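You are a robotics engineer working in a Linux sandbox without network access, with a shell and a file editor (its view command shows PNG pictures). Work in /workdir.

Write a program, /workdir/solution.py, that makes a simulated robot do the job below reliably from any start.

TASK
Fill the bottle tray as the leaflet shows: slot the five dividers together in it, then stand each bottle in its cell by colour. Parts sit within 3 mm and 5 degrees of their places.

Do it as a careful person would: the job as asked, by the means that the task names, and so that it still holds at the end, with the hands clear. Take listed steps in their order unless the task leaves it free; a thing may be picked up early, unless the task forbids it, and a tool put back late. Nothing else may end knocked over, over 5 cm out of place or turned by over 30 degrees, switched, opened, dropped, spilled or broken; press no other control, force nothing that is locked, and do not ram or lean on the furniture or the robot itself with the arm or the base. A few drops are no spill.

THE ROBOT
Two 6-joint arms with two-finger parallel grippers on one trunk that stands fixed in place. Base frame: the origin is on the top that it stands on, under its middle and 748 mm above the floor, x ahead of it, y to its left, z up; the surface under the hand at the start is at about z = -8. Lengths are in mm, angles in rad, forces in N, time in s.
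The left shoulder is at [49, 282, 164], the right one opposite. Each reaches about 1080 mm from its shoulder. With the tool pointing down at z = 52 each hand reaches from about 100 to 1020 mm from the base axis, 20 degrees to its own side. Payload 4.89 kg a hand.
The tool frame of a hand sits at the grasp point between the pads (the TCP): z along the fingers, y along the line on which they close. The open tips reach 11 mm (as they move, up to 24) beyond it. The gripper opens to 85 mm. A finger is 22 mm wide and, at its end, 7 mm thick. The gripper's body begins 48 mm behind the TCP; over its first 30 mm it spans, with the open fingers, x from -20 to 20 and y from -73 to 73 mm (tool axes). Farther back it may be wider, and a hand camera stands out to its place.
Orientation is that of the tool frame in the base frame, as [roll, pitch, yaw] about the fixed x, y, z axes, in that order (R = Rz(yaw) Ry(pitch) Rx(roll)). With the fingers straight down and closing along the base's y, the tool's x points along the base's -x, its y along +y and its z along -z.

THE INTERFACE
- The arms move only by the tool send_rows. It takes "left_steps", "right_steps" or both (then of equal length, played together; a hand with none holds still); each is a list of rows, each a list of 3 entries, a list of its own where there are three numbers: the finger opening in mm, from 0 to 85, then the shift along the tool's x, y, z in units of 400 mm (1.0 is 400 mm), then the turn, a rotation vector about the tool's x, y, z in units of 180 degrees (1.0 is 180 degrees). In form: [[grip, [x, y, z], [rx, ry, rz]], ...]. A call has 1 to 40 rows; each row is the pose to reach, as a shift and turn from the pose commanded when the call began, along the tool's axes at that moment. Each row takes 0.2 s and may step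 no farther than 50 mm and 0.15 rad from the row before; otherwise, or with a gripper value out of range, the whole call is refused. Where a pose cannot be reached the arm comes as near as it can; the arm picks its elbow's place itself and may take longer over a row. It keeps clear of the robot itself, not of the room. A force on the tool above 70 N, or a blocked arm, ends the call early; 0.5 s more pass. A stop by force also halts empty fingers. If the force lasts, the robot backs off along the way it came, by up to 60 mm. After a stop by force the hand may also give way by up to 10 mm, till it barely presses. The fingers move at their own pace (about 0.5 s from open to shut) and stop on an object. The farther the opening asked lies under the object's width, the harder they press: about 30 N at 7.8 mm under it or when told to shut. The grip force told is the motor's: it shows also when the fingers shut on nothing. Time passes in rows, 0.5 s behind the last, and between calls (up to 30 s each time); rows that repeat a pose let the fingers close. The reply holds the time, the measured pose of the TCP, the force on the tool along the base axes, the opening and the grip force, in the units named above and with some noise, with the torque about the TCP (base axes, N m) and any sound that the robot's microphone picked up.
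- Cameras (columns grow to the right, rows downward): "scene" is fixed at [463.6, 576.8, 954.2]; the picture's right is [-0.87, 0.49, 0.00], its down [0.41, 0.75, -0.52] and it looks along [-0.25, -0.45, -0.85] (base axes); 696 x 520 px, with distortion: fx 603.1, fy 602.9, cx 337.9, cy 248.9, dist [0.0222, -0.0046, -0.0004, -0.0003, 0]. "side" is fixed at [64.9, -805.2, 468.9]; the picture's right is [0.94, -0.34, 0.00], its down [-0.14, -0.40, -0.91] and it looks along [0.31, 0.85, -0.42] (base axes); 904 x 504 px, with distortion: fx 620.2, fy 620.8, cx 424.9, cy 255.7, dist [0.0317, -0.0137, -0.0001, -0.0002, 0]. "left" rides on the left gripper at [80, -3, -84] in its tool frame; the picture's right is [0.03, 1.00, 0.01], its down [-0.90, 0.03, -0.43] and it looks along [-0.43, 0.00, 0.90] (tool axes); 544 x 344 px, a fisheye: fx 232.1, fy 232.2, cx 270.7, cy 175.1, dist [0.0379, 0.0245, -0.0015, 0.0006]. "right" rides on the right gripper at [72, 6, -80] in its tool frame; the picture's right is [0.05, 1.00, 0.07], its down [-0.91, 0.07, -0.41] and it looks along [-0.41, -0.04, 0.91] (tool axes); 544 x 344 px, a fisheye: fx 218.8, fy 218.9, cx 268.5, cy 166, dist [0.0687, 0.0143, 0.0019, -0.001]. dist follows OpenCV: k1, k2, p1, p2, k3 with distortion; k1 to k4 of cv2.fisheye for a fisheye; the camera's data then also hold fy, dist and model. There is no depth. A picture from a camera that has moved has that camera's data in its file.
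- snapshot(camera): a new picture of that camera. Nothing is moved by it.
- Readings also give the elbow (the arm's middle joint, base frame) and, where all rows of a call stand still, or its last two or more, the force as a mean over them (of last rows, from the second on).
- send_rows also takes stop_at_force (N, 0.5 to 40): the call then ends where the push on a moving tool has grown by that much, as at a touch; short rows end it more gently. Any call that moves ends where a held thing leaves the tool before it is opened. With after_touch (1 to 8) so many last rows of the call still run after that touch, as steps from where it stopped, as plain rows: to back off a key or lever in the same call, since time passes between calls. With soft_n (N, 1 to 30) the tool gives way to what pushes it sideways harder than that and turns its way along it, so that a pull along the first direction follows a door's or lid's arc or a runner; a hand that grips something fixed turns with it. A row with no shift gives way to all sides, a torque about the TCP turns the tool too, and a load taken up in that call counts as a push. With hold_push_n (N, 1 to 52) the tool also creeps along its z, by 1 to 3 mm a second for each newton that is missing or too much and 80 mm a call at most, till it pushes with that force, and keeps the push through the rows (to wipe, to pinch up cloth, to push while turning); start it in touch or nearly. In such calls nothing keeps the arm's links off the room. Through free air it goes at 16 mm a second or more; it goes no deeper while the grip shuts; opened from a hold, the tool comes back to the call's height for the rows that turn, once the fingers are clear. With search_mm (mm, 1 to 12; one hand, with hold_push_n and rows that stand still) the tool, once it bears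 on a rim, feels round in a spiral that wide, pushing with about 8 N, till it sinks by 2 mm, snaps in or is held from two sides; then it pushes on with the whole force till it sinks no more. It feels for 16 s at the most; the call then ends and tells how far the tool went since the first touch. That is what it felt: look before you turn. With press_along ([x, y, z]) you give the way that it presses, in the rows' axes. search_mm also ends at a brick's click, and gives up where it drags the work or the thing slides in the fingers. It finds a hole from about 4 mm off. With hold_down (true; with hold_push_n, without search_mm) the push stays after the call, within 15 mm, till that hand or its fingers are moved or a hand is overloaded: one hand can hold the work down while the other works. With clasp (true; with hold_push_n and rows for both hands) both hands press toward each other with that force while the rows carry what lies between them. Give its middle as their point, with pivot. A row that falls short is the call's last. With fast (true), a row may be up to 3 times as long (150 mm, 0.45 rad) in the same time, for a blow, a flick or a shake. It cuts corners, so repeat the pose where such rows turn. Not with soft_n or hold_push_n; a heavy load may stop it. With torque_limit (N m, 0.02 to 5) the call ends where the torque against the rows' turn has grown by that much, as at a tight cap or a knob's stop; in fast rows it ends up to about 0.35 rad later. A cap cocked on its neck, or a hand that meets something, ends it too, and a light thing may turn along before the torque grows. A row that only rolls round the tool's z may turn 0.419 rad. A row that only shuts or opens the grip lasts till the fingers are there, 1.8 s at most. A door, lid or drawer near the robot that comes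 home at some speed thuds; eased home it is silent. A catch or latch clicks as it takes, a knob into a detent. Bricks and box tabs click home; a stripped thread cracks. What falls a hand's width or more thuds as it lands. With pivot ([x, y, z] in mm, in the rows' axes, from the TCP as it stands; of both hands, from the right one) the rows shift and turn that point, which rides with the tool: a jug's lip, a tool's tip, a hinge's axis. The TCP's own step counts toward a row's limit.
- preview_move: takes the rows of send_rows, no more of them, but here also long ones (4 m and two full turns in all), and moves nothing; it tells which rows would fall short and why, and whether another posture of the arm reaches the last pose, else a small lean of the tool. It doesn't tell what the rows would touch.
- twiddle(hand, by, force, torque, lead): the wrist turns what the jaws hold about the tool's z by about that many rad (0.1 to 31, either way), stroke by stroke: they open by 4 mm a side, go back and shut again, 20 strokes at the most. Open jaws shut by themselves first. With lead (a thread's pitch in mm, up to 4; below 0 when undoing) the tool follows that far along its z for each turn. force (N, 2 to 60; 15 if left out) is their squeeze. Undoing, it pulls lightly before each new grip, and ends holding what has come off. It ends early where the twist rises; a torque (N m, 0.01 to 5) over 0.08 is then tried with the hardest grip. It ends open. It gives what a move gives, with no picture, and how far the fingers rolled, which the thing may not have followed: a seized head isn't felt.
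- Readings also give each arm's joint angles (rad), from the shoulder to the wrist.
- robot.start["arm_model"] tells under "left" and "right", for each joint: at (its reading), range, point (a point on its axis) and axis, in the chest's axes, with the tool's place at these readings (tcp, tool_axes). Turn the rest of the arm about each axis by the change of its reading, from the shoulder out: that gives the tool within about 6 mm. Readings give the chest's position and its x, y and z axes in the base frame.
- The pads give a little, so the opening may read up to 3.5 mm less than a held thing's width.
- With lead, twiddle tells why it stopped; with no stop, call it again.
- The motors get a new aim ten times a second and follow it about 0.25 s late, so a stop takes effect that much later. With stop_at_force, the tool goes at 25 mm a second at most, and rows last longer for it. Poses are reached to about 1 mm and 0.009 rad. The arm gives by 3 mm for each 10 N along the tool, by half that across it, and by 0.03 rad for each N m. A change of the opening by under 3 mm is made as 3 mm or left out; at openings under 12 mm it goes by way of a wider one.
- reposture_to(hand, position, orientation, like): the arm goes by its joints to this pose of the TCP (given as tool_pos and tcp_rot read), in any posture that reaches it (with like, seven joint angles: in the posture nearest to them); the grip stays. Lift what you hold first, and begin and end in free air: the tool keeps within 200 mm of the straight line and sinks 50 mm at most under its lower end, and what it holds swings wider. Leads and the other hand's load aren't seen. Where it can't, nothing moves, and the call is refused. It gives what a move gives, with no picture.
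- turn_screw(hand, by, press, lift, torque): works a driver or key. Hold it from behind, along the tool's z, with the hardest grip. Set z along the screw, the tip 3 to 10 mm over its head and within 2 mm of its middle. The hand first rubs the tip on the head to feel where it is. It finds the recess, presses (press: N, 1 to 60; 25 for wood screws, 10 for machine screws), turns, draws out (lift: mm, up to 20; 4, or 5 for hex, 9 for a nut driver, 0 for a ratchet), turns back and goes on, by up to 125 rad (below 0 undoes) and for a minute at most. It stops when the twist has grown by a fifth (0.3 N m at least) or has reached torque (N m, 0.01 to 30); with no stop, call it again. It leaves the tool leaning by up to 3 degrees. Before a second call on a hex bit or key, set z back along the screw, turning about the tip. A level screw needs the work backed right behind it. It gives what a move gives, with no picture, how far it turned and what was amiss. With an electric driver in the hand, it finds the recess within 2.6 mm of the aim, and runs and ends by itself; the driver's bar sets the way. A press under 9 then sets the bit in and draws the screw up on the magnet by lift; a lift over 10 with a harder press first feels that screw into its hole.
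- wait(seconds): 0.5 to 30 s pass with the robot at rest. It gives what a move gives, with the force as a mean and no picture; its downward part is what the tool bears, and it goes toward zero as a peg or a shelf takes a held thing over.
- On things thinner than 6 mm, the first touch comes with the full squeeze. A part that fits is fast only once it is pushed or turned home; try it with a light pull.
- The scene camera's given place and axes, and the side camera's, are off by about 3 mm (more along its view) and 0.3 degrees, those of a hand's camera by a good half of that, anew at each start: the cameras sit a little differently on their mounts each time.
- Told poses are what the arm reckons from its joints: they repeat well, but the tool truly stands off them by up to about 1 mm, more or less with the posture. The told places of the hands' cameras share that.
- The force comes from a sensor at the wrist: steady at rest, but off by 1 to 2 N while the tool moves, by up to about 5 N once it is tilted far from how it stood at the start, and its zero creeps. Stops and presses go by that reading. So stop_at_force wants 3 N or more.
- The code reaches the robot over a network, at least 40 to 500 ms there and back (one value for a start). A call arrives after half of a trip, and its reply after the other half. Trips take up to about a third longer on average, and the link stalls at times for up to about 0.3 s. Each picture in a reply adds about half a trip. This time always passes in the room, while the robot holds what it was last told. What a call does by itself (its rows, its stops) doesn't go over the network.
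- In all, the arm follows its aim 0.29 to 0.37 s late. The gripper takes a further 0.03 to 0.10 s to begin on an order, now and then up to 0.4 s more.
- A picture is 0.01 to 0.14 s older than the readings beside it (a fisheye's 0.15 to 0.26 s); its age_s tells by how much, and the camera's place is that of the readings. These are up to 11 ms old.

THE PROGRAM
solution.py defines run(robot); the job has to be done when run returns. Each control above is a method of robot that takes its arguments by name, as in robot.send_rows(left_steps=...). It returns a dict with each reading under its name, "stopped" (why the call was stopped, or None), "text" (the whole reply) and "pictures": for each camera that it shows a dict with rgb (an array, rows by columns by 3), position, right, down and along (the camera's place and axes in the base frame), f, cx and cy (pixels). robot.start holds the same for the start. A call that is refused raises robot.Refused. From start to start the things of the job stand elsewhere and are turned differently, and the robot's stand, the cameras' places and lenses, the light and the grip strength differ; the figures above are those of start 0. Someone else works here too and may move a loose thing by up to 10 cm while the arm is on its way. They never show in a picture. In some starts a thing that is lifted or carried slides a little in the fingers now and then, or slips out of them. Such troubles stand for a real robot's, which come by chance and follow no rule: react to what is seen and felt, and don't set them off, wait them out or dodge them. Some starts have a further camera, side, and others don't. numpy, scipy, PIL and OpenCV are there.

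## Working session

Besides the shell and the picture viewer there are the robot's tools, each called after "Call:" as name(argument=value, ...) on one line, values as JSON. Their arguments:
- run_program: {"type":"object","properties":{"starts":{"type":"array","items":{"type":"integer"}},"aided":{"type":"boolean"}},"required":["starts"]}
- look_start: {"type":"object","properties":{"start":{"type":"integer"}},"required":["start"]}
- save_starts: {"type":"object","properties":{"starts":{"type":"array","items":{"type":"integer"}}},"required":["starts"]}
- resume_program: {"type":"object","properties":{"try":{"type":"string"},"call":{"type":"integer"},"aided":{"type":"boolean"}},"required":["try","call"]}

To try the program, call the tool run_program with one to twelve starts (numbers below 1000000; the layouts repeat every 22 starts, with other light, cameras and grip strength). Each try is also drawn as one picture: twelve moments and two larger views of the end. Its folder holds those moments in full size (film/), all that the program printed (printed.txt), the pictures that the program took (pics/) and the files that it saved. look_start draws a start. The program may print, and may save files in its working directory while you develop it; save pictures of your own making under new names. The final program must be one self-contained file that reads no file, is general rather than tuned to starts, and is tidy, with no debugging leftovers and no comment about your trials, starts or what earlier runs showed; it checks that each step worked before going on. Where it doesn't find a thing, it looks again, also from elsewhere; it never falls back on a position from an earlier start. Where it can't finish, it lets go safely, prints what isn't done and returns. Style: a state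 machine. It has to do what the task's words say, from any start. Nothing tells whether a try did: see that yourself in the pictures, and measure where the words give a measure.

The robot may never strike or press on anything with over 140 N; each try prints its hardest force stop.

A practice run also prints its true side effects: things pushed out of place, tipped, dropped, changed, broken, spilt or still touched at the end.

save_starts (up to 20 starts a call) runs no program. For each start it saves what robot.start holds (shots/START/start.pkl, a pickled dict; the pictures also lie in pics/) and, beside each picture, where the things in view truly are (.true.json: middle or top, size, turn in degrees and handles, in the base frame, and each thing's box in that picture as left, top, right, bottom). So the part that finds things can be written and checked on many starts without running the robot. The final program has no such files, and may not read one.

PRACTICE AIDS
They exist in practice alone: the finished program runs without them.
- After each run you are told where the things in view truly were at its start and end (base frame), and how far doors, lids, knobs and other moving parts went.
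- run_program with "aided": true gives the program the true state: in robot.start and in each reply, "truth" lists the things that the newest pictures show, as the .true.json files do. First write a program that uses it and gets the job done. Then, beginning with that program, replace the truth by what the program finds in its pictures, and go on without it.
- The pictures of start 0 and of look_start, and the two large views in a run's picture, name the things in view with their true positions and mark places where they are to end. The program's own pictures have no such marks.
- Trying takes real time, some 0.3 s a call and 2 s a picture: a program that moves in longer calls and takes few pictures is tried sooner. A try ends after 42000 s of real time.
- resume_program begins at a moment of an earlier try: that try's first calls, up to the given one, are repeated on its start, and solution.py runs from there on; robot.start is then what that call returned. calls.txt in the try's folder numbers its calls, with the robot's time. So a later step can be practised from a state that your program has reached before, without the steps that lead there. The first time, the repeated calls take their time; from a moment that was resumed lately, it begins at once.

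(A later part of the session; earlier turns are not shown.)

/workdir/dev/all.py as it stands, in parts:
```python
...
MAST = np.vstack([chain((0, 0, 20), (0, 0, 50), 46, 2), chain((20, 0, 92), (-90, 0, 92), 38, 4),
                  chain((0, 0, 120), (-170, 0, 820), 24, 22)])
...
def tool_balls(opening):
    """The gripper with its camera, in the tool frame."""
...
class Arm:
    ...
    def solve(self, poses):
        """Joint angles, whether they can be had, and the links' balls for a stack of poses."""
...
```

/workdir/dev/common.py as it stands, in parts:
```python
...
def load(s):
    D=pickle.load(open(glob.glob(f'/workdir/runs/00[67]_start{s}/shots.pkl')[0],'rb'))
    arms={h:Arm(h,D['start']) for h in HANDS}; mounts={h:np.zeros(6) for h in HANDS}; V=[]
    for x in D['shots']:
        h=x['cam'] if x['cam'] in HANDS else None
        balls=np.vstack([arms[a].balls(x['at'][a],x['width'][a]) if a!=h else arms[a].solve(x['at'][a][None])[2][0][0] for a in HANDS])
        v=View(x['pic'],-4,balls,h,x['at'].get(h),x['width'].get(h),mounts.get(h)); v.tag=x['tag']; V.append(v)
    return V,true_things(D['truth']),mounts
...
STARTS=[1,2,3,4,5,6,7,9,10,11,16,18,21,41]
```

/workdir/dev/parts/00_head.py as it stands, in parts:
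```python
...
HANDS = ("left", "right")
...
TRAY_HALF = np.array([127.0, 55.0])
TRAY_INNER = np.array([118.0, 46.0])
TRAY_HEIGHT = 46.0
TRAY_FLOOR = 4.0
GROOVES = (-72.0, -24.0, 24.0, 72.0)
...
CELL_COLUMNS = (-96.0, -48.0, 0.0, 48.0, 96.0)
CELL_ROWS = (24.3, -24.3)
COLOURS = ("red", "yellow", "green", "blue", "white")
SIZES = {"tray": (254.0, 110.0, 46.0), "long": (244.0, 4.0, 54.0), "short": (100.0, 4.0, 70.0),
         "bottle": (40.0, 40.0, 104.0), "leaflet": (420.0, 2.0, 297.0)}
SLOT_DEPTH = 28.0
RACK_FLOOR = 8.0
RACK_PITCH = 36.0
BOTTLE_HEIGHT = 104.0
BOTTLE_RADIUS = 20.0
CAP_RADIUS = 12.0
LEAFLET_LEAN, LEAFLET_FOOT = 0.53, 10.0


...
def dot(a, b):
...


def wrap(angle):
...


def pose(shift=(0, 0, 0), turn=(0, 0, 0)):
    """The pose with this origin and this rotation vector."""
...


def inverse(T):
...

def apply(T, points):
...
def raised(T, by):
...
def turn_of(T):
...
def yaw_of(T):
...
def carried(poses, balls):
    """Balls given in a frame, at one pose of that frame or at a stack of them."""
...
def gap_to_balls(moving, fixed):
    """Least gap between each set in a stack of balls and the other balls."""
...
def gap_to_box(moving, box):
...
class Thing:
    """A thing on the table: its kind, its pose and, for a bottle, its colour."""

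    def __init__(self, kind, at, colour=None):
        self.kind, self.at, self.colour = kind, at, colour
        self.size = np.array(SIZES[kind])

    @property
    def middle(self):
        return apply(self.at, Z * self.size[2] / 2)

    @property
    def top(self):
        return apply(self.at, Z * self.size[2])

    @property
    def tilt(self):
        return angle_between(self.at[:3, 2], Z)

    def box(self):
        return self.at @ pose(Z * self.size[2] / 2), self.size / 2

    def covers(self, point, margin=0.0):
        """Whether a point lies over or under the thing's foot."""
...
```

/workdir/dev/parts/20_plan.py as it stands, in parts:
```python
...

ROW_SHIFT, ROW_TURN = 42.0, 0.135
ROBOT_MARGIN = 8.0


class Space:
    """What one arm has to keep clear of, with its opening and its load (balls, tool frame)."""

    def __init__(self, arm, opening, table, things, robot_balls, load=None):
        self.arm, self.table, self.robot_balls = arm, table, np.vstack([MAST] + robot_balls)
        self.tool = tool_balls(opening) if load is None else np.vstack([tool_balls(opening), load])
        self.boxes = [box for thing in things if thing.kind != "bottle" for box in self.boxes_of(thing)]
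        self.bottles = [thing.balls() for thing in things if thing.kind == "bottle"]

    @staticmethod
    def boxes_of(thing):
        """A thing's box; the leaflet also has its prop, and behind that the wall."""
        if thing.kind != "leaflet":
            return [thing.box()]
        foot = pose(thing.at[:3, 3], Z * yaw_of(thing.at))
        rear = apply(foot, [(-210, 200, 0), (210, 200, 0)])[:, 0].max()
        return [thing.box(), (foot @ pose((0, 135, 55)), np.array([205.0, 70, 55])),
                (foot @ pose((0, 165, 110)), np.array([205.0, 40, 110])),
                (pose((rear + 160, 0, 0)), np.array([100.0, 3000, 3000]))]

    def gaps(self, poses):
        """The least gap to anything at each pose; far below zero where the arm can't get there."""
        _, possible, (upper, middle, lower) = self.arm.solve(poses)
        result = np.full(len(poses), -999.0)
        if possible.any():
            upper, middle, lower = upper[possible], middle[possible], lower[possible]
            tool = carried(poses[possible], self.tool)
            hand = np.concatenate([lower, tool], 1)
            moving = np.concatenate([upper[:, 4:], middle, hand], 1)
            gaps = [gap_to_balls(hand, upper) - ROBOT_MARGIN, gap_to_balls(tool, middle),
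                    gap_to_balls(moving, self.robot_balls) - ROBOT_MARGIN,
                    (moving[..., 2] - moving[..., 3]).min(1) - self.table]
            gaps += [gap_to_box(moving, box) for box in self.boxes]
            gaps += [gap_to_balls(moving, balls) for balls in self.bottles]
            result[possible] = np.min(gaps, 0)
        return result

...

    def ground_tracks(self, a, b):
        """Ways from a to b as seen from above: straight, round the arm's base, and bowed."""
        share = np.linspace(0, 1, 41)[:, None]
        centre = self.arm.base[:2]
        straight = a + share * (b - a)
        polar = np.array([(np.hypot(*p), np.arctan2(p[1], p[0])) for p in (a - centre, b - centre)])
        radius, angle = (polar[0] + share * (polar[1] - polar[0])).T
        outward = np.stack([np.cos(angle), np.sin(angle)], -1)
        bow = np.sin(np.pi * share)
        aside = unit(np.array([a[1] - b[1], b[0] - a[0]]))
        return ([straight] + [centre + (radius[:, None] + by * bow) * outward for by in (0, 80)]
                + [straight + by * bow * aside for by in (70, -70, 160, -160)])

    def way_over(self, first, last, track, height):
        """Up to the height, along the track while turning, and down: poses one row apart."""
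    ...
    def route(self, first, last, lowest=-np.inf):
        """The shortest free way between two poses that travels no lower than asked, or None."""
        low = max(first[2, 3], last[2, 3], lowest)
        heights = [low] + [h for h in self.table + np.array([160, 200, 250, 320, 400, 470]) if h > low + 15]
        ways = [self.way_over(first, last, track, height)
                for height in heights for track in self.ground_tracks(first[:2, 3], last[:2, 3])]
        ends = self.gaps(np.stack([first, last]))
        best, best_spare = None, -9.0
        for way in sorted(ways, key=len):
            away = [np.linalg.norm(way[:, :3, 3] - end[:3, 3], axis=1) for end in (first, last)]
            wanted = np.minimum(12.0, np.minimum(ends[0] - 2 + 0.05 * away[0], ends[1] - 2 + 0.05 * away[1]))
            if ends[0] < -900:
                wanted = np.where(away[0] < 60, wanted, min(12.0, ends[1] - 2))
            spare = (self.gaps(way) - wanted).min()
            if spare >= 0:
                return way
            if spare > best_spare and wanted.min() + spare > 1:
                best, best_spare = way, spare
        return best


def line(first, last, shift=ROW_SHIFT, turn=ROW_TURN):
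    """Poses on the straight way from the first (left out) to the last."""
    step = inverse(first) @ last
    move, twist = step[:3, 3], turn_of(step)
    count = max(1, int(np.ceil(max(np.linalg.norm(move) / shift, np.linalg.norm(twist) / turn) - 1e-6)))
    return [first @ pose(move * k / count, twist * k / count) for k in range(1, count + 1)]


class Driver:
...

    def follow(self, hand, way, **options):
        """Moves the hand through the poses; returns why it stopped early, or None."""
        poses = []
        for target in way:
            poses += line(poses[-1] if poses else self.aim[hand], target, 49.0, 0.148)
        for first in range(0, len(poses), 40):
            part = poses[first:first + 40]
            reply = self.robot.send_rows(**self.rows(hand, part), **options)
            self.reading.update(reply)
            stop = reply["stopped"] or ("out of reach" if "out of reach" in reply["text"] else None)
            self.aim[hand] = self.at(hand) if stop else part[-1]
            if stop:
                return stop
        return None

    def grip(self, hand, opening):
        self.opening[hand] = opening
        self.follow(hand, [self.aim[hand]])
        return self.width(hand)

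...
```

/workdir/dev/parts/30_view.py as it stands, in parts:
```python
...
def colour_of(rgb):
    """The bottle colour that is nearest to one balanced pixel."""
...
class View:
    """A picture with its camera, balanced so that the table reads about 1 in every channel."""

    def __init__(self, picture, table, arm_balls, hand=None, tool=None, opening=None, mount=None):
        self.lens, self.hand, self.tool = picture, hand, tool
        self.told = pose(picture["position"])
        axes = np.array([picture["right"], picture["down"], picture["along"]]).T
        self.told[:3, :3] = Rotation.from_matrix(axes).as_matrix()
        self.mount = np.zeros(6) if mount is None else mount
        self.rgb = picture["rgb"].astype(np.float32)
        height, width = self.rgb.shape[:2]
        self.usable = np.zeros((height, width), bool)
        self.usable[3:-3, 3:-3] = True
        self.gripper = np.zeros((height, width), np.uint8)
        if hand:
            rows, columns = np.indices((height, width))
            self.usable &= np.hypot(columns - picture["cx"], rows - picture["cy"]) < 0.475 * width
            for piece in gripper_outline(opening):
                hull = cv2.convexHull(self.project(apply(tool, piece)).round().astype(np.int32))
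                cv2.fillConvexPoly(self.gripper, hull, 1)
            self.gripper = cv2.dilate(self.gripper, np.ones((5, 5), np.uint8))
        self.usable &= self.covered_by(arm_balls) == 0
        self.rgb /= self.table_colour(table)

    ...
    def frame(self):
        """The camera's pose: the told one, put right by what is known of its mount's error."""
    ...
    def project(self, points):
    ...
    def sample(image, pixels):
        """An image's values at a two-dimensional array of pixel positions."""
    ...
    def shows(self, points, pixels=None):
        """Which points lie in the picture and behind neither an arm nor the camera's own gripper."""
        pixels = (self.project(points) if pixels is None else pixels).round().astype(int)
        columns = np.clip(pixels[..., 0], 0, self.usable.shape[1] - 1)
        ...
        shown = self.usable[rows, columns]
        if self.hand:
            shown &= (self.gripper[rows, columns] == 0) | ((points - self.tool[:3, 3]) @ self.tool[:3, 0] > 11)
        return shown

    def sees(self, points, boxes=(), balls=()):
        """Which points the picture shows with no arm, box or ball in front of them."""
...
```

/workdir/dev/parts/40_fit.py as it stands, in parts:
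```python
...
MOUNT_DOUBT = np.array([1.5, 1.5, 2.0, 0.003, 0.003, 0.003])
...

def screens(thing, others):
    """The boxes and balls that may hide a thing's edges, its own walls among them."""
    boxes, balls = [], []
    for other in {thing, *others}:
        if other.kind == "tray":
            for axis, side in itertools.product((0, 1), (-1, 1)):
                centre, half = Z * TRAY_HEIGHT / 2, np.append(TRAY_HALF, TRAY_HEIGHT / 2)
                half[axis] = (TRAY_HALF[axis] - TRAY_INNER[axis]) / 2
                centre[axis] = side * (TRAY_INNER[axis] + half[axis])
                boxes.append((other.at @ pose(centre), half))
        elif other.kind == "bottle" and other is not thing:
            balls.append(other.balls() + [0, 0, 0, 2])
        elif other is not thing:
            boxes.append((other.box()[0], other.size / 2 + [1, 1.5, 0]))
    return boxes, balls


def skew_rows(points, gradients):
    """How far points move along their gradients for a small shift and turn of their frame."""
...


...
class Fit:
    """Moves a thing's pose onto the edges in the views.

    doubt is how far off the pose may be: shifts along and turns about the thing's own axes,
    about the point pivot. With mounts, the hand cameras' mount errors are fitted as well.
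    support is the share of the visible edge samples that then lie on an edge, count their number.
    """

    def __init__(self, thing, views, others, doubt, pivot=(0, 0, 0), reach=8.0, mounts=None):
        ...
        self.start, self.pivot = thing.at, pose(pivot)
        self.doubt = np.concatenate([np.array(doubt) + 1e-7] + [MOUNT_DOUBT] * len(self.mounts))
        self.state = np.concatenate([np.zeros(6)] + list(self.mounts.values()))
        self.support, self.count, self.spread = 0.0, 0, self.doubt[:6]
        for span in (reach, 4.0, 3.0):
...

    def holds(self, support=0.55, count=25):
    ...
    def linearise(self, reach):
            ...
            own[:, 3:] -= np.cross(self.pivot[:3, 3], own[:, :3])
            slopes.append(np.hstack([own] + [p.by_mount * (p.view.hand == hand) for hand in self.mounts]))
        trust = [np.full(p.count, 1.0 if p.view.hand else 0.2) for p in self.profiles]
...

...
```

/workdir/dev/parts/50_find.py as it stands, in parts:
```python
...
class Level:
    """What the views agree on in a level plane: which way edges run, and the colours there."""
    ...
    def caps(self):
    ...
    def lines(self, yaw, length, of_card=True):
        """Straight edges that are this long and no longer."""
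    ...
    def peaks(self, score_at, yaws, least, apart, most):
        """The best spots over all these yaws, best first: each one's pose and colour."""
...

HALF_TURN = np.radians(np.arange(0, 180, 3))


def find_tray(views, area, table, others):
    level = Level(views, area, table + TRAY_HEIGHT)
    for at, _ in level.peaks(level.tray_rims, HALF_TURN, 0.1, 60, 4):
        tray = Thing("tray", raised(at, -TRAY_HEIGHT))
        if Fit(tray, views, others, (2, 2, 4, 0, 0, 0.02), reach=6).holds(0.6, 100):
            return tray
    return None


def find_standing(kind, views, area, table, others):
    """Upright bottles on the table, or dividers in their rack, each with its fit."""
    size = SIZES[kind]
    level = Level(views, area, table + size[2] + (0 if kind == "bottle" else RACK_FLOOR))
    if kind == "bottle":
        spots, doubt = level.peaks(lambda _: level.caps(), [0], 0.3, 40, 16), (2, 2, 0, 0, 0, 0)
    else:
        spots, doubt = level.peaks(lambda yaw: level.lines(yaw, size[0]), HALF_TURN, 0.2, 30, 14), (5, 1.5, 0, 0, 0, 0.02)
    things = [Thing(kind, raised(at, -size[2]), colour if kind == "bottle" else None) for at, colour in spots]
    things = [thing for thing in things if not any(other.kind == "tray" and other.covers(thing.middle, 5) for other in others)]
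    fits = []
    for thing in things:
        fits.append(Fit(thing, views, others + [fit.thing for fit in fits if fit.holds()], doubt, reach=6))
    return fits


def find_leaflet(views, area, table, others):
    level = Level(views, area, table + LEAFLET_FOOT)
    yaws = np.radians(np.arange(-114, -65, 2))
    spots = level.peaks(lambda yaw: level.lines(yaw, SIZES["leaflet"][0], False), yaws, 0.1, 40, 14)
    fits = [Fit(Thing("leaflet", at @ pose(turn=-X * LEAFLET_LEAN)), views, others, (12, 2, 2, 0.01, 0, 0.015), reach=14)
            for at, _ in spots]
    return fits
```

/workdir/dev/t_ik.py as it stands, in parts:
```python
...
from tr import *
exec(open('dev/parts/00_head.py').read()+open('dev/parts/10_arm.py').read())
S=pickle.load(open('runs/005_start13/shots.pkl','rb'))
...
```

View /workdir/dev/m1.png

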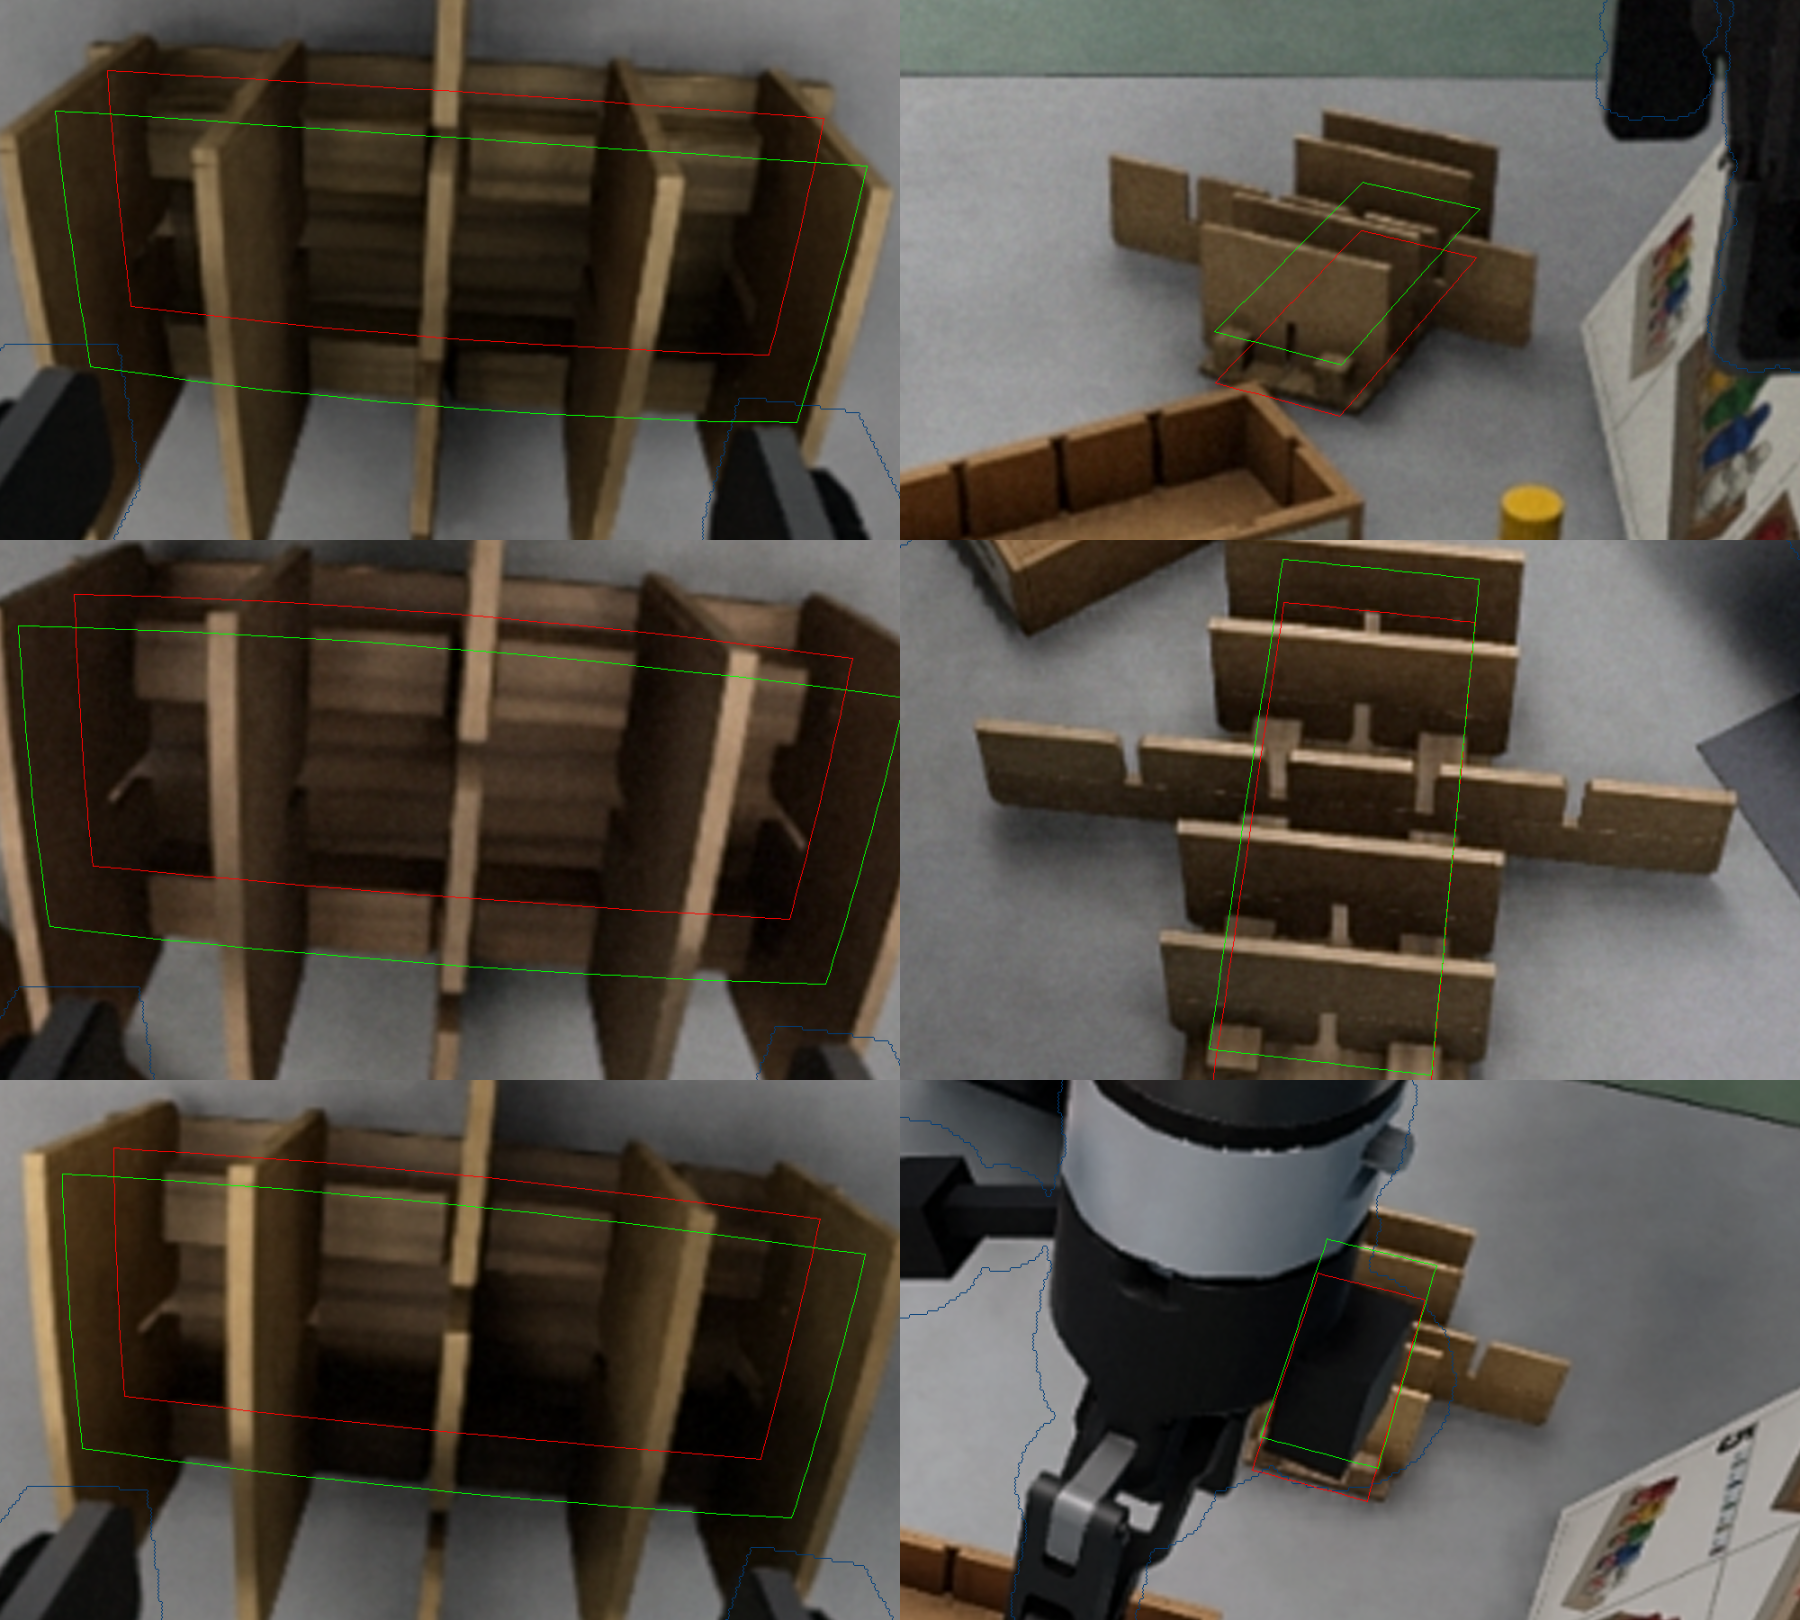

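```bash
cd /workdir/dev && python - <<'E'
p='parts/00_head.py'; s=open(p).read()
s=s.replace('''CELL_ROWS = (24.3, -24.3)''','''CELL_ROWS = (24.0, -24.0)''')
s=s.replace('''"bottle": (40.0, 40.0, 104.0), "leaflet": (420.0, 2.0, 297.0)}''','''"bottle": (40.0, 40.0, 104.0), "rack": (90.0, 190.0, 26.0), "leaflet": (420.0, 2.0, 297.0)}''')
s=s.replace('''RACK_PITCH = 36.0
''','')
s=s.replace('''LEAFLET_LEAN, LEAFLET_FOOT = 0.53, 10.0
''','''LEAFLET_LEAN, LEAFLET_FOOT = 0.54, 10.0
LEAFLET_DOTS = [(x, 0.0, z) for z in (74.5, 48.5) for x in (74.5, 100.5, 126.5, 152.5, 178.5)]
''')
s=s.replace('''    """A thing on the table: its kind, its pose and, for a bottle, its colour."""

    def __init__(self, kind, at, colour=None):
        self.kind, self.at, self.colour = kind, at, colour
        self.size = np.array(SIZES[kind])
''','''    """A thing on the table: its kind, its pose and, for a bottle, its colour."""

    def __init__(self, kind, at, colour=None):
        self.kind, self.at, self.colour = kind, at, colour
        self.size = np.array(SIZES[kind])

    @property
    def name(self):
        return f"{self.colour} bottle" if self.colour else f"{self.kind} divider"
''')
s=s.replace('''    def box(self):
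        return self.at @ pose(Z * self.size[2] / 2), self.size / 2
''','''    def boxes(self):
        """The boxes (frame, half sizes) that make up anything but a bottle."""
        half = self.size / 2
        own = [(Z * half[2], half)]
        if self.kind == "tray":
            wall = (TRAY_HALF[0] - TRAY_INNER[0]) / 2
            own = [(Z * half[2] + side * axis * (half - wall), half + axis * (wall - half)) for axis in (X, Y) for side in (-1, 1)]
        elif self.kind == "rack":
            own = [((x, 0, half[2]), np.array([8.0, *half[1:]])) for x in (-25, 25)]
            own.append((Z * RACK_FLOOR / 2, np.array([*half[:2], RACK_FLOOR / 2])))
        return [(self.at @ pose(centre), extent) for centre, extent in own]
''')
open(p,'w').write(s)

p='parts/40_fit.py'; s=open(p).read()
a=s.index('def screens('); b=s.index('def skew_rows')
s=s[:a]+'''def screens(thing, others):
    """The boxes and balls that may hide a thing's edges, the tray's own walls among them."""
    boxes, balls = thing.boxes() if thing.kind == "tray" else [], []
    for other in others:
        if other is thing:
            continue
        if other.kind == "bottle":
            balls.append(other.balls() + [0, 0, 0, 2])
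        else:
            boxes += [(frame, half + (other.kind != "tray") * np.array([1, 1.5, 0])) for frame, half in other.boxes()]
    return boxes, balls


'''+s[b:]
s=s.replace('''        self.doubt = np.concatenate([np.array(doubt) + 1e-7] + [MOUNT_DOUBT] * len(self.mounts))
''','''        self.doubt = np.concatenate([np.array(doubt) + 1e-7] + [MOUNT_DOUBT * (1 if camera in HANDS else 2) for camera in self.mounts])
''')
s=s.replace('''(p.view.hand == hand) for hand in self.mounts''','''(p.view.camera == camera) for camera in self.mounts''')
s=s.replace("the hand cameras' mount errors","the cameras' mount errors")
open(p,'w').write(s)

p='parts/30_view.py'; s=open(p).read()
s=s.replace('''    def __init__(self, picture, table, arm_balls, hand=None, tool=None, opening=None, mount=None):
        self.lens, self.hand, self.tool = picture, hand, tool
''','''    def __init__(self, camera, picture, mount, table, arm_balls, tool=None, opening=None):
        self.camera, self.lens, self.mount, self.tool = camera, picture, mount, tool
        self.hand = camera in HANDS
''')
s=s.replace('''        self.mount = np.zeros(6) if mount is None else mount
''','').replace('''        if hand:
''','''        if self.hand:
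''')
open(p,'w').write(s)

p='parts/50_find.py'; s=open(p).read()
a=s.index('HALF_TURN =')
s=s[:a]+'''HALF_TURN = np.radians(np.arange(0, 180, 3))


def find_tray(views, area, table, contents):
    """The tray's pose, or None; contents(pose) gives the things that may then hide its edges."""
    level = Level(views, area, table + TRAY_HEIGHT)
    for at, _ in level.peaks(level.tray_rims, HALF_TURN, 0.05, 30, 6):
        tray = Thing("tray", raised(at, -TRAY_HEIGHT))
        if Fit(tray, views, contents(tray.at), (2, 2, 3, 0, 0, 0.02), reach=6).holds(0.6, 60):
            return tray.at
    return None


def find_standing(kind, views, area, table):
    """Likely upright bottles on the table or dividers in their rack, the likeliest first."""
    size = SIZES[kind]
    level = Level(views, area, table + size[2] + (0 if kind == "bottle" else RACK_FLOOR))
    if kind == "bottle":
        spots = level.peaks(lambda _: level.caps(), [0], 0.3, 40, 18)
    else:
        spots = level.peaks(lambda yaw: level.lines(yaw, size[0]), HALF_TURN, 0.2, 30, 14)
    return [Thing(kind, raised(at, -size[2]), colour if kind == "bottle" else None) for at, colour in spots]


def find_leaflet(views, area, table, others):
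    level = Level(views, area, table + LEAFLET_FOOT)
    yaws = np.radians(np.arange(-120, -59, 2))
    for at, _ in level.peaks(lambda yaw: level.lines(yaw, SIZES["leaflet"][0], False), yaws, 0.1, 40, 14):
        leaflet = Thing("leaflet", at @ pose(turn=-X * LEAFLET_LEAN))
        if Fit(leaflet, views, others, (12, 2, 2, 0.01, 0, 0.015), reach=14).holds(0.7, 60):
            return leaflet
    return None


def read_leaflet(leaflet, views, others):
    """The cells' colours in the leaflet's view from above, back row first; None unless all are clear."""
    dots = apply(leaflet.at, LEAFLET_DOTS)
    votes = np.zeros((len(dots), len(COLOURS)))
    for view in views:
        rays = view.frame[:3, 3] - dots
        clearness = view.sees(dots, *screens(leaflet, others)) * np.maximum(-rays @ leaflet.at[:3, 1], 0) / dot(rays, rays)
        for k, rgb in enumerate(view.sample(cv2.blur(view.rgb, (3, 3)), view.project(dots)[None])[0]):
            votes[k, COLOURS.index(colour_of(rgb))] += clearness[k] ** 2
    colours = [COLOURS[k] for k in votes.argmax(1)]
    return colours if votes.max(1).all() and sorted(colours) == sorted(2 * COLOURS) else None
'''
open(p,'w').write(s)

p='parts/20_plan.py'; s=open(p).read()
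a=s.index('ROW_SHIFT, ROW_TURN'); b=s.index('    def ground_tracks')
s=s[:a]+'''ROW_SHIFT, ROW_TURN = 42.0, 0.135
ROBOT_MARGIN = 8.0
CLEARANCE = 18.0
NO_REACH = -999.0


class Space:
    """What one arm has to keep clear of, with its opening and its load (balls, tool frame)."""

    def __init__(self, arm, now, opening, table, things, robot_balls, load=None):
        self.arm, self.table, self.robot_balls = arm, table, np.vstack([MAST, robot_balls])
        self.tool = tool_balls(opening) if load is None else np.vstack([tool_balls(opening), load])
        self.boxes = [box for thing in things if thing.kind != "bottle" for box in self.boxes_of(thing)]
        self.bottles = [thing.balls() for thing in things if thing.kind == "bottle"]
        self.shoulder_gaps = np.minimum(self.gaps_to_things(arm.solve(now[None])[2][0][:, 4:]) - 4, 0)

    @staticmethod
    def boxes_of(thing):
        """A thing's boxes; the leaflet also has its prop, and behind that the wall."""
        if thing.kind != "leaflet":
            return thing.boxes()
        foot = pose(thing.at[:3, 3], Z * yaw_of(thing.at))
        rear = apply(foot, [(-210, 200, 0), (210, 200, 0)])[:, 0].max()
        return thing.boxes() + [(foot @ pose((0, 135, 45)), np.array([205.0, 65, 55])),
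                                (foot @ pose((0, 165, 100)), np.array([205.0, 35, 110])),
                                (pose((rear + 160, 0, 0)), np.array([100.0, 3000, 3000]))]

    def gaps_to_things(self, balls):
        gaps = [gap_to_box(balls, box) for box in self.boxes] + [gap_to_balls(balls, bottle) for bottle in self.bottles]
        return np.stack(gaps + [(balls[..., 2] - balls[..., 3]).min(1) - self.table], -1)

    def gaps(self, poses):
        """At each pose, the gap to each obstacle. The shoulder may stay as near to a thing as it is now."""
        _, possible, (upper, middle, lower) = self.arm.solve(poses)
        upper, middle, lower = upper[possible], middle[possible], lower[possible]
        tool = carried(poses[possible], self.tool)
        hand = np.concatenate([lower, tool], 1)
        moving = np.concatenate([middle, hand], 1)
        gaps = np.column_stack([
            gap_to_balls(hand, upper) - ROBOT_MARGIN, gap_to_balls(tool, middle),
            gap_to_balls(np.concatenate([upper, moving], 1), self.robot_balls) - ROBOT_MARGIN,
            self.gaps_to_things(upper[:, 4:]) - self.shoulder_gaps, self.gaps_to_things(moving)])
        result = np.full((len(poses), gaps.shape[1]), NO_REACH)
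        result[possible] = gaps
        return result

    def room(self, poses):
        """The least gap at each pose."""
        poses = np.array(poses)
        return np.concatenate([self.gaps(poses[k:k + 100]).min(1) for k in range(0, len(poses), 100)])

'''+s[b:]
a=s.index('        heights = [low]'); b=s.index('def line(first')
s=s[:a]+'''        heights = [low] + [h for h in self.table + np.array([160, 200, 245, 290, 340, 400, 470]) if h > low + 15]
        ways = [self.way_over(first, last, track, height)
                for height in heights for track in self.ground_tracks(first[:2, 3], last[:2, 3])]
        ends = self.gaps(np.stack([first, last]))
        if ends[1, 0] == NO_REACH:
            return None
        best, best_spare = None, -CLEARANCE
        for way in sorted(ways, key=len):
            away = np.stack([np.linalg.norm(way[:, :2, 3] - end[:2, 3], axis=1) for end in (first, last)])
            eased = ends[:, None] - 2 + away[..., None] * np.where(ends[:, None] == NO_REACH, 10.0, 0.1)
            wanted, gaps = np.minimum(eased.min(0), CLEARANCE), self.gaps(way)
            spare = (gaps - wanted).min()
            if spare >= 0:
                return way
            if spare > best_spare and (gaps >= np.minimum(wanted, 2)).all():
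                best, best_spare = way, spare
        return best


'''+s[b:]
s=s.replace('''    def follow(self, hand, way, **options):
        """Moves the hand through the poses; returns why it stopped early, or None."""
        poses = []
        for target in way:
            poses += line(poses[-1] if poses else self.aim[hand], target, 49.0, 0.148)
''','''    def follow(self, hand, way, row=49.0, **options):
        """Moves the hand through the poses, no more than so far a row; returns why it stopped early, or None."""
        poses = []
        for target in way:
            poses += line(poses[-1] if poses else self.aim[hand], target, row, 0.148)
''')
s=s.replace('''    def grip(self, hand, opening):''','''    def settle(self, hand, goal):
        """Moves straight to a near pose and takes out what the arm falls short of it."""
        for _ in range(3):
            self.aim[hand] = self.at(hand)
            miss = inverse(self.aim[hand]) @ goal
            if np.linalg.norm(miss[:3, 3]) < 0.35 and np.linalg.norm(turn_of(miss)) < 0.003:
                break
            stop = self.follow(hand, [goal], row=20.0)
            if stop:
                return stop
        return None

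    def grip(self, hand, opening):''')
open(p,'w').write(s)

p='common.py'; s=open(p).read()
s=s.replace("mounts={h:np.zeros(6) for h in HANDS}","mounts={h:np.zeros(6) for h in HANDS+('scene',)}")
s=s.replace("View(x['pic'],-4,balls,h,x['at'].get(h),x['width'].get(h),mounts.get(h))","View(x['cam'],x['pic'],mounts[x['cam']],-4,balls,x['at'].get(h),x['width'].get(h))")
open(p,'w').write(s)
E
cat > parts/60_bench.py <<'E'


# ---------------------------------------------------------------------------- what is where

STOCK = {("short", None): len(GROOVES), ("long", None): 1, **{("bottle", colour): len(CELL_ROWS) for colour in COLOURS}}
RESTING_DOUBT = {"bottle": (2, 2, 0, 0, 0, 0), "short": (3, 1.5, 0, 0.02, 0, 0.02), "long": (4, 1.5, 0, 0.02, 0, 0.015)}


def area_round(point, reach):
    return point[:2] - reach, point[:2] + reach


class Place:
    """Where a part belongs, in the tray's frame, and the part that has been put there."""

    def __init__(self, kind, at, colour=None):
        self.wants = Thing(kind, at, colour)
        self.part = None


class Bench:
    """What is known of the things: the tray with its places, the loose parts and the fixtures."""

    def __init__(self, cameras):
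        self.mounts = {camera: np.zeros(6) for camera in cameras}
        self.table = -5.0
        self.tray = self.rack = self.leaflet = None
        self.loose = []
        self.places = [Place("long", pose(Z * TRAY_FLOOR))]
        self.places += [Place("short", pose((x, 0, TRAY_FLOOR), Z * np.pi / 2)) for x in GROOVES]

    def things(self):
        placed = [place.part for place in self.places]
        return [thing for thing in [self.tray, self.rack, self.leaflet] + placed + self.loose if thing]

    def goal(self, place):
        return self.tray.at @ place.wants.at

    def knows_cells(self):
        return any(place.wants.colour for place in self.places)

    def missing(self, kind, colour):
        return STOCK[kind, colour] - sum((thing.kind, thing.colour) == (kind, colour) for thing in self.things())

    def complete(self):
        return bool(self.tray) and self.knows_cells() and not any(self.missing(*sort) for sort in STOCK)

    def fill(self, place, part):
        place.part, part.at = part, self.goal(place)

    def empty(self, place):
        self.loose.append(place.part)
        place.part = None

    def put_tray(self, at):
        """Takes the tray, which is alike from both sides, with its front as it was or toward the robot."""
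        front = yaw_of(self.tray.at) if self.tray else -np.pi / 2
        self.tray = Thing("tray", at @ pose(turn=Z * np.pi * (abs(wrap(yaw_of(at) - front)) > np.pi / 2)))
        for place in self.places:
            if place.part:
                self.fill(place, place.part)

    def round_tray(self, at, extra=()):
        """The other things, were the tray at this pose."""
        inside = [Thing(p.wants.kind, at @ p.wants.at) for p in self.places if p.part]
        return inside + self.loose + list(extra)

    def track_tray(self, views, area, held=()):
        """Fits the tray where it was, or else looks for it in the area; tells whether it was seen."""
        at = self.tray and self.tray.at
        for _ in range(2):
            if at is not None:
                tray = Thing("tray", raised(at, self.table - at[2, 3]))
                if Fit(tray, views, self.round_tray(tray.at, held), (2, 2, 0, 0, 0, 0.015), reach=6).holds(0.6, 30):
                    self.put_tray(tray.at)
                    return True
            at = find_tray(views, area, self.table, lambda guess: self.round_tray(guess, held))
            if at is None:
                break
            if not self.tray:
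                self.table = at[2, 3]
        return False

    def calibrate(self, views):
        """Fits the cameras' mounts and the table's height along with the tray."""
        tray = Thing("tray", self.tray.at)
        before = {camera: mount.copy() for camera, mount in self.mounts.items()}
        if Fit(tray, views, self.round_tray(tray.at), (2, 2, 3, 0, 0, 0.01), mounts=self.mounts).holds(0.8, 200):
            self.table = tray.at[2, 3]
            self.put_tray(tray.at)
            return True
        for camera, mount in before.items():
            self.mounts[camera][:] = mount
        return False

    def read_leaflet(self, views, area):
        self.leaflet = self.leaflet or find_leaflet(views, area, self.table, self.things())
        colours = self.leaflet and not self.knows_cells() and read_leaflet(self.leaflet, views, self.things())
        if colours:
            cells = itertools.product(CELL_ROWS, CELL_COLUMNS)
            self.places += [Place("bottle", pose((x, y, TRAY_FLOOR)), colour) for (y, x), colour in zip(cells, colours)]

    def refit(self, part, views):
        return Fit(part, views, self.things(), RESTING_DOUBT[part.kind], Z * part.size[2], reach=6)

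    def is_free(self, part):
        """Whether a part that stands here would be clear of the tray and of the known parts."""
        if self.tray and self.tray.covers(part.middle, 5):
            return False
        return not any(other.covers(part.middle, 14) or part.covers(other.middle, 14) for other in self.loose)

    def update(self, views, area):
        """Refits the loose parts in the area, forgets those that have gone, and looks for missing ones."""
        for part in list(self.loose):
            if (part.middle[:2] > area[0]).all() and (part.middle[:2] < area[1]).all():
                fit = self.refit(part, views)
                if not fit.holds(0.5):
                    part.at = fit.start
                    if fit.count >= 40:
                        self.loose.remove(part)
        for kind in RESTING_DOUBT:
            if any(self.missing(*sort) for sort in STOCK if sort[0] == kind):
                guesses = [part for part in find_standing(kind, views, area, self.table) if self.missing(kind, part.colour)]
                fits = [self.refit(part, views) for part in guesses if self.is_free(part)]
                for fit in sorted(fits, key=lambda fit: -fit.support):
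                    part = fit.thing
                    if self.missing(kind, part.colour) and self.is_free(part) and self.refit(part, views).holds(0.55, 40):
                        self.loose.append(part)
        self.place_rack()

    def place_rack(self):
        shorts = [part for part in self.loose if part.kind == "short" and part.tilt < 0.2]
        if len(shorts) == len(GROOVES):
            middle = np.mean([part.middle for part in shorts], axis=0)
            self.rack = Thing("rack", pose((*middle[:2], self.table), Z * yaw_of(shorts[0].at)))
E
cat > t_find.py <<'E'
from common import *
for s in STARTS:
    V,T,m=load(s); B=Bench(m); B.mounts=m
    vs=[v for v in V if v.tag=='survey']; t0=time.time()
    area=np.array(((-60,-640),(760,640)) if s!=9 else ((-60,500),(760,1600)))
    def near(t): return min(np.linalg.norm((o.top-t.top)[:2]) for o in T if t.kind==o.kind and t.colour==o.colour)
    ok=B.track_tray(vs,area), B.calibrate(vs); B.read_leaflet(vs,area); B.update(vs,area)
    print(s,ok,B.complete(),''.join(p.wants.name[0] for p in B.places),' '.join('%s%.1f'%(t.name[0],near(t)) for t in [B.tray]+B.loose),'%.1fs'%(time.time()-t0), m['scene']*[1,1,1,1e3,1e3,1e3])
E
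python t_find.py
```

```text
1 (True, True) True lssssrygbwrygbw t0.3 w0.6 y0.4 y0.6 b0.4 r0.5 r0.6 w0.6 g1.6 b0.2 g1.2 s0.8 s0.4 s0.4 s0.4 l0.5 9.9s [ 0.37  0.21 -4.37  3.69  5.45 -4.83]
2 (True, True) True lssssrygbwrygbw t0.8 y0.9 r1.3 w1.3 b0.8 y0.2 w1.3 b0.7 r1.0 g1.3 g0.8 s0.8 s1.3 s1.0 s0.8 l0.8 10.7s [ 0.62 -0.02 -0.17 -0.72 -0.38 -0.59]
3 (True, True) True lssssrygbwrygbw t0.4 y1.9 y1.1 w0.8 b0.6 b0.6 w0.5 r0.5 g0.4 r0.4 g0.9 s0.9 s0.6 s0.8 s0.7 l0.7 10.5s [-0.18 -0.2  -1.36 -0.87  0.59 -4.03]
4 (True, True) True lssssrygbwrygbw t1.3 w0.6 y0.6 w0.2 y0.2 b0.3 g0.9 r0.6 b0.3 r0.5 g1.1 s0.9 s1.4 s1.3 s1.3 l0.6 10.1s [ 2.08 -1.42  3.76 -3.38  2.21  1.05]
5 (True, True) True lssssrygbwrygbw t0.7 w0.4 y1.2 w0.0 b0.6 b1.8 r0.3 r0.9 y0.1 g0.8 g0.9 s1.5 s1.0 s0.5 s1.3 l1.0 10.5s [-1.36 -0.76  0.52 -1.25  0.39 -0.28]
6 (True, True) False lssssrygbwrygbw t1.0 w1.4 y0.8 r0.7 y0.7 b1.5 r0.7 b0.9 g1.1 g0.8 s1.2 s1.1 s0.4 s1.1 l0.5 10.3s [-0.77 -1.8   0.69  3.82  1.07  2.64]
7 (True, True) True lssssrygbwrygbw t0.3 y1.1 w0.3 y0.8 g0.5 r0.6 b0.8 w0.5 r1.6 g1.3 b0.4 s1.7 s1.4 s1.3 s1.2 l1.8 10.2s [ 0.23  0.89  3.68 -0.18  1.91 -5.38]
9 (True, True) False lssss t2.0 w1.5 y0.8 w1.3 y0.7 r1.1 r1.2 b0.7 g1.1 g0.6 b0.8 s2.5 s2.3 s2.7 s3.6 l1.6 7.7s [-0.64  0.29  1.7   0.66 -2.61 -3.24]
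10 (True, True) True lssssrygbwrygbw t0.2 w0.7 r0.9 w0.6 y0.0 b0.8 b1.8 y0.8 r0.7 g0.7 g0.4 s1.0 s1.1 s1.2 s1.2 l1.3 10.6s [-1.41  0.03  1.49 -1.98 -3.66  1.64]
11 (True, True) True lssssrygbwrygbw t0.6 y1.3 b0.8 w1.0 w0.8 y0.9 r0.7 r1.0 b0.9 g0.8 g0.8 s0.9 s0.8 s0.9 s0.3 l0.8 10.6s [-0.98  0.25 -5.01  3.94 -3.32  3.99]
16 (True, True) True lssssrygbwrygbw t1.5 w1.6 r3.5 y2.2 r1.9 w1.0 y1.4 b1.0 g1.5 b1.2 g2.2 s0.6 s1.3 s0.8 s1.0 l1.0 10.0s [ 0.99 -0.2   0.82  0.14  3.43 -2.89]
18 (True, True) True lssssrygbwrygbw t0.9 w0.1 w0.4 y0.2 r0.4 y0.5 b0.6 r0.8 g0.2 b1.1 g0.7 s0.5 s0.9 s0.9 s0.6 l1.2 10.3s [ 0.32  1.15 -2.27 -4.31 -0.52 -1.6 ]
21 (True, True) True lssssrygbwrygbw t0.3 w1.0 r0.7 y0.6 y0.5 r0.6 b0.6 b0.8 w0.7 g1.0 g0.2 s0.6 s0.6 s0.6 s0.8 l0.6 10.3s [-0.43  0.03  0.7  -0.92  2.52  0.09]
41 (True, True) True lssssrygbwrygbw t0.9 w1.2 b1.5 y0.3 w0.9 y0.5 r0.4 b1.1 r1.6 g1.0 g1.1 s1.9 s1.0 s1.6 s1.1 l0.3 10.3s [ 0.22  1.35 -4.26 -3.81 -0.4  -1.1 ]
```

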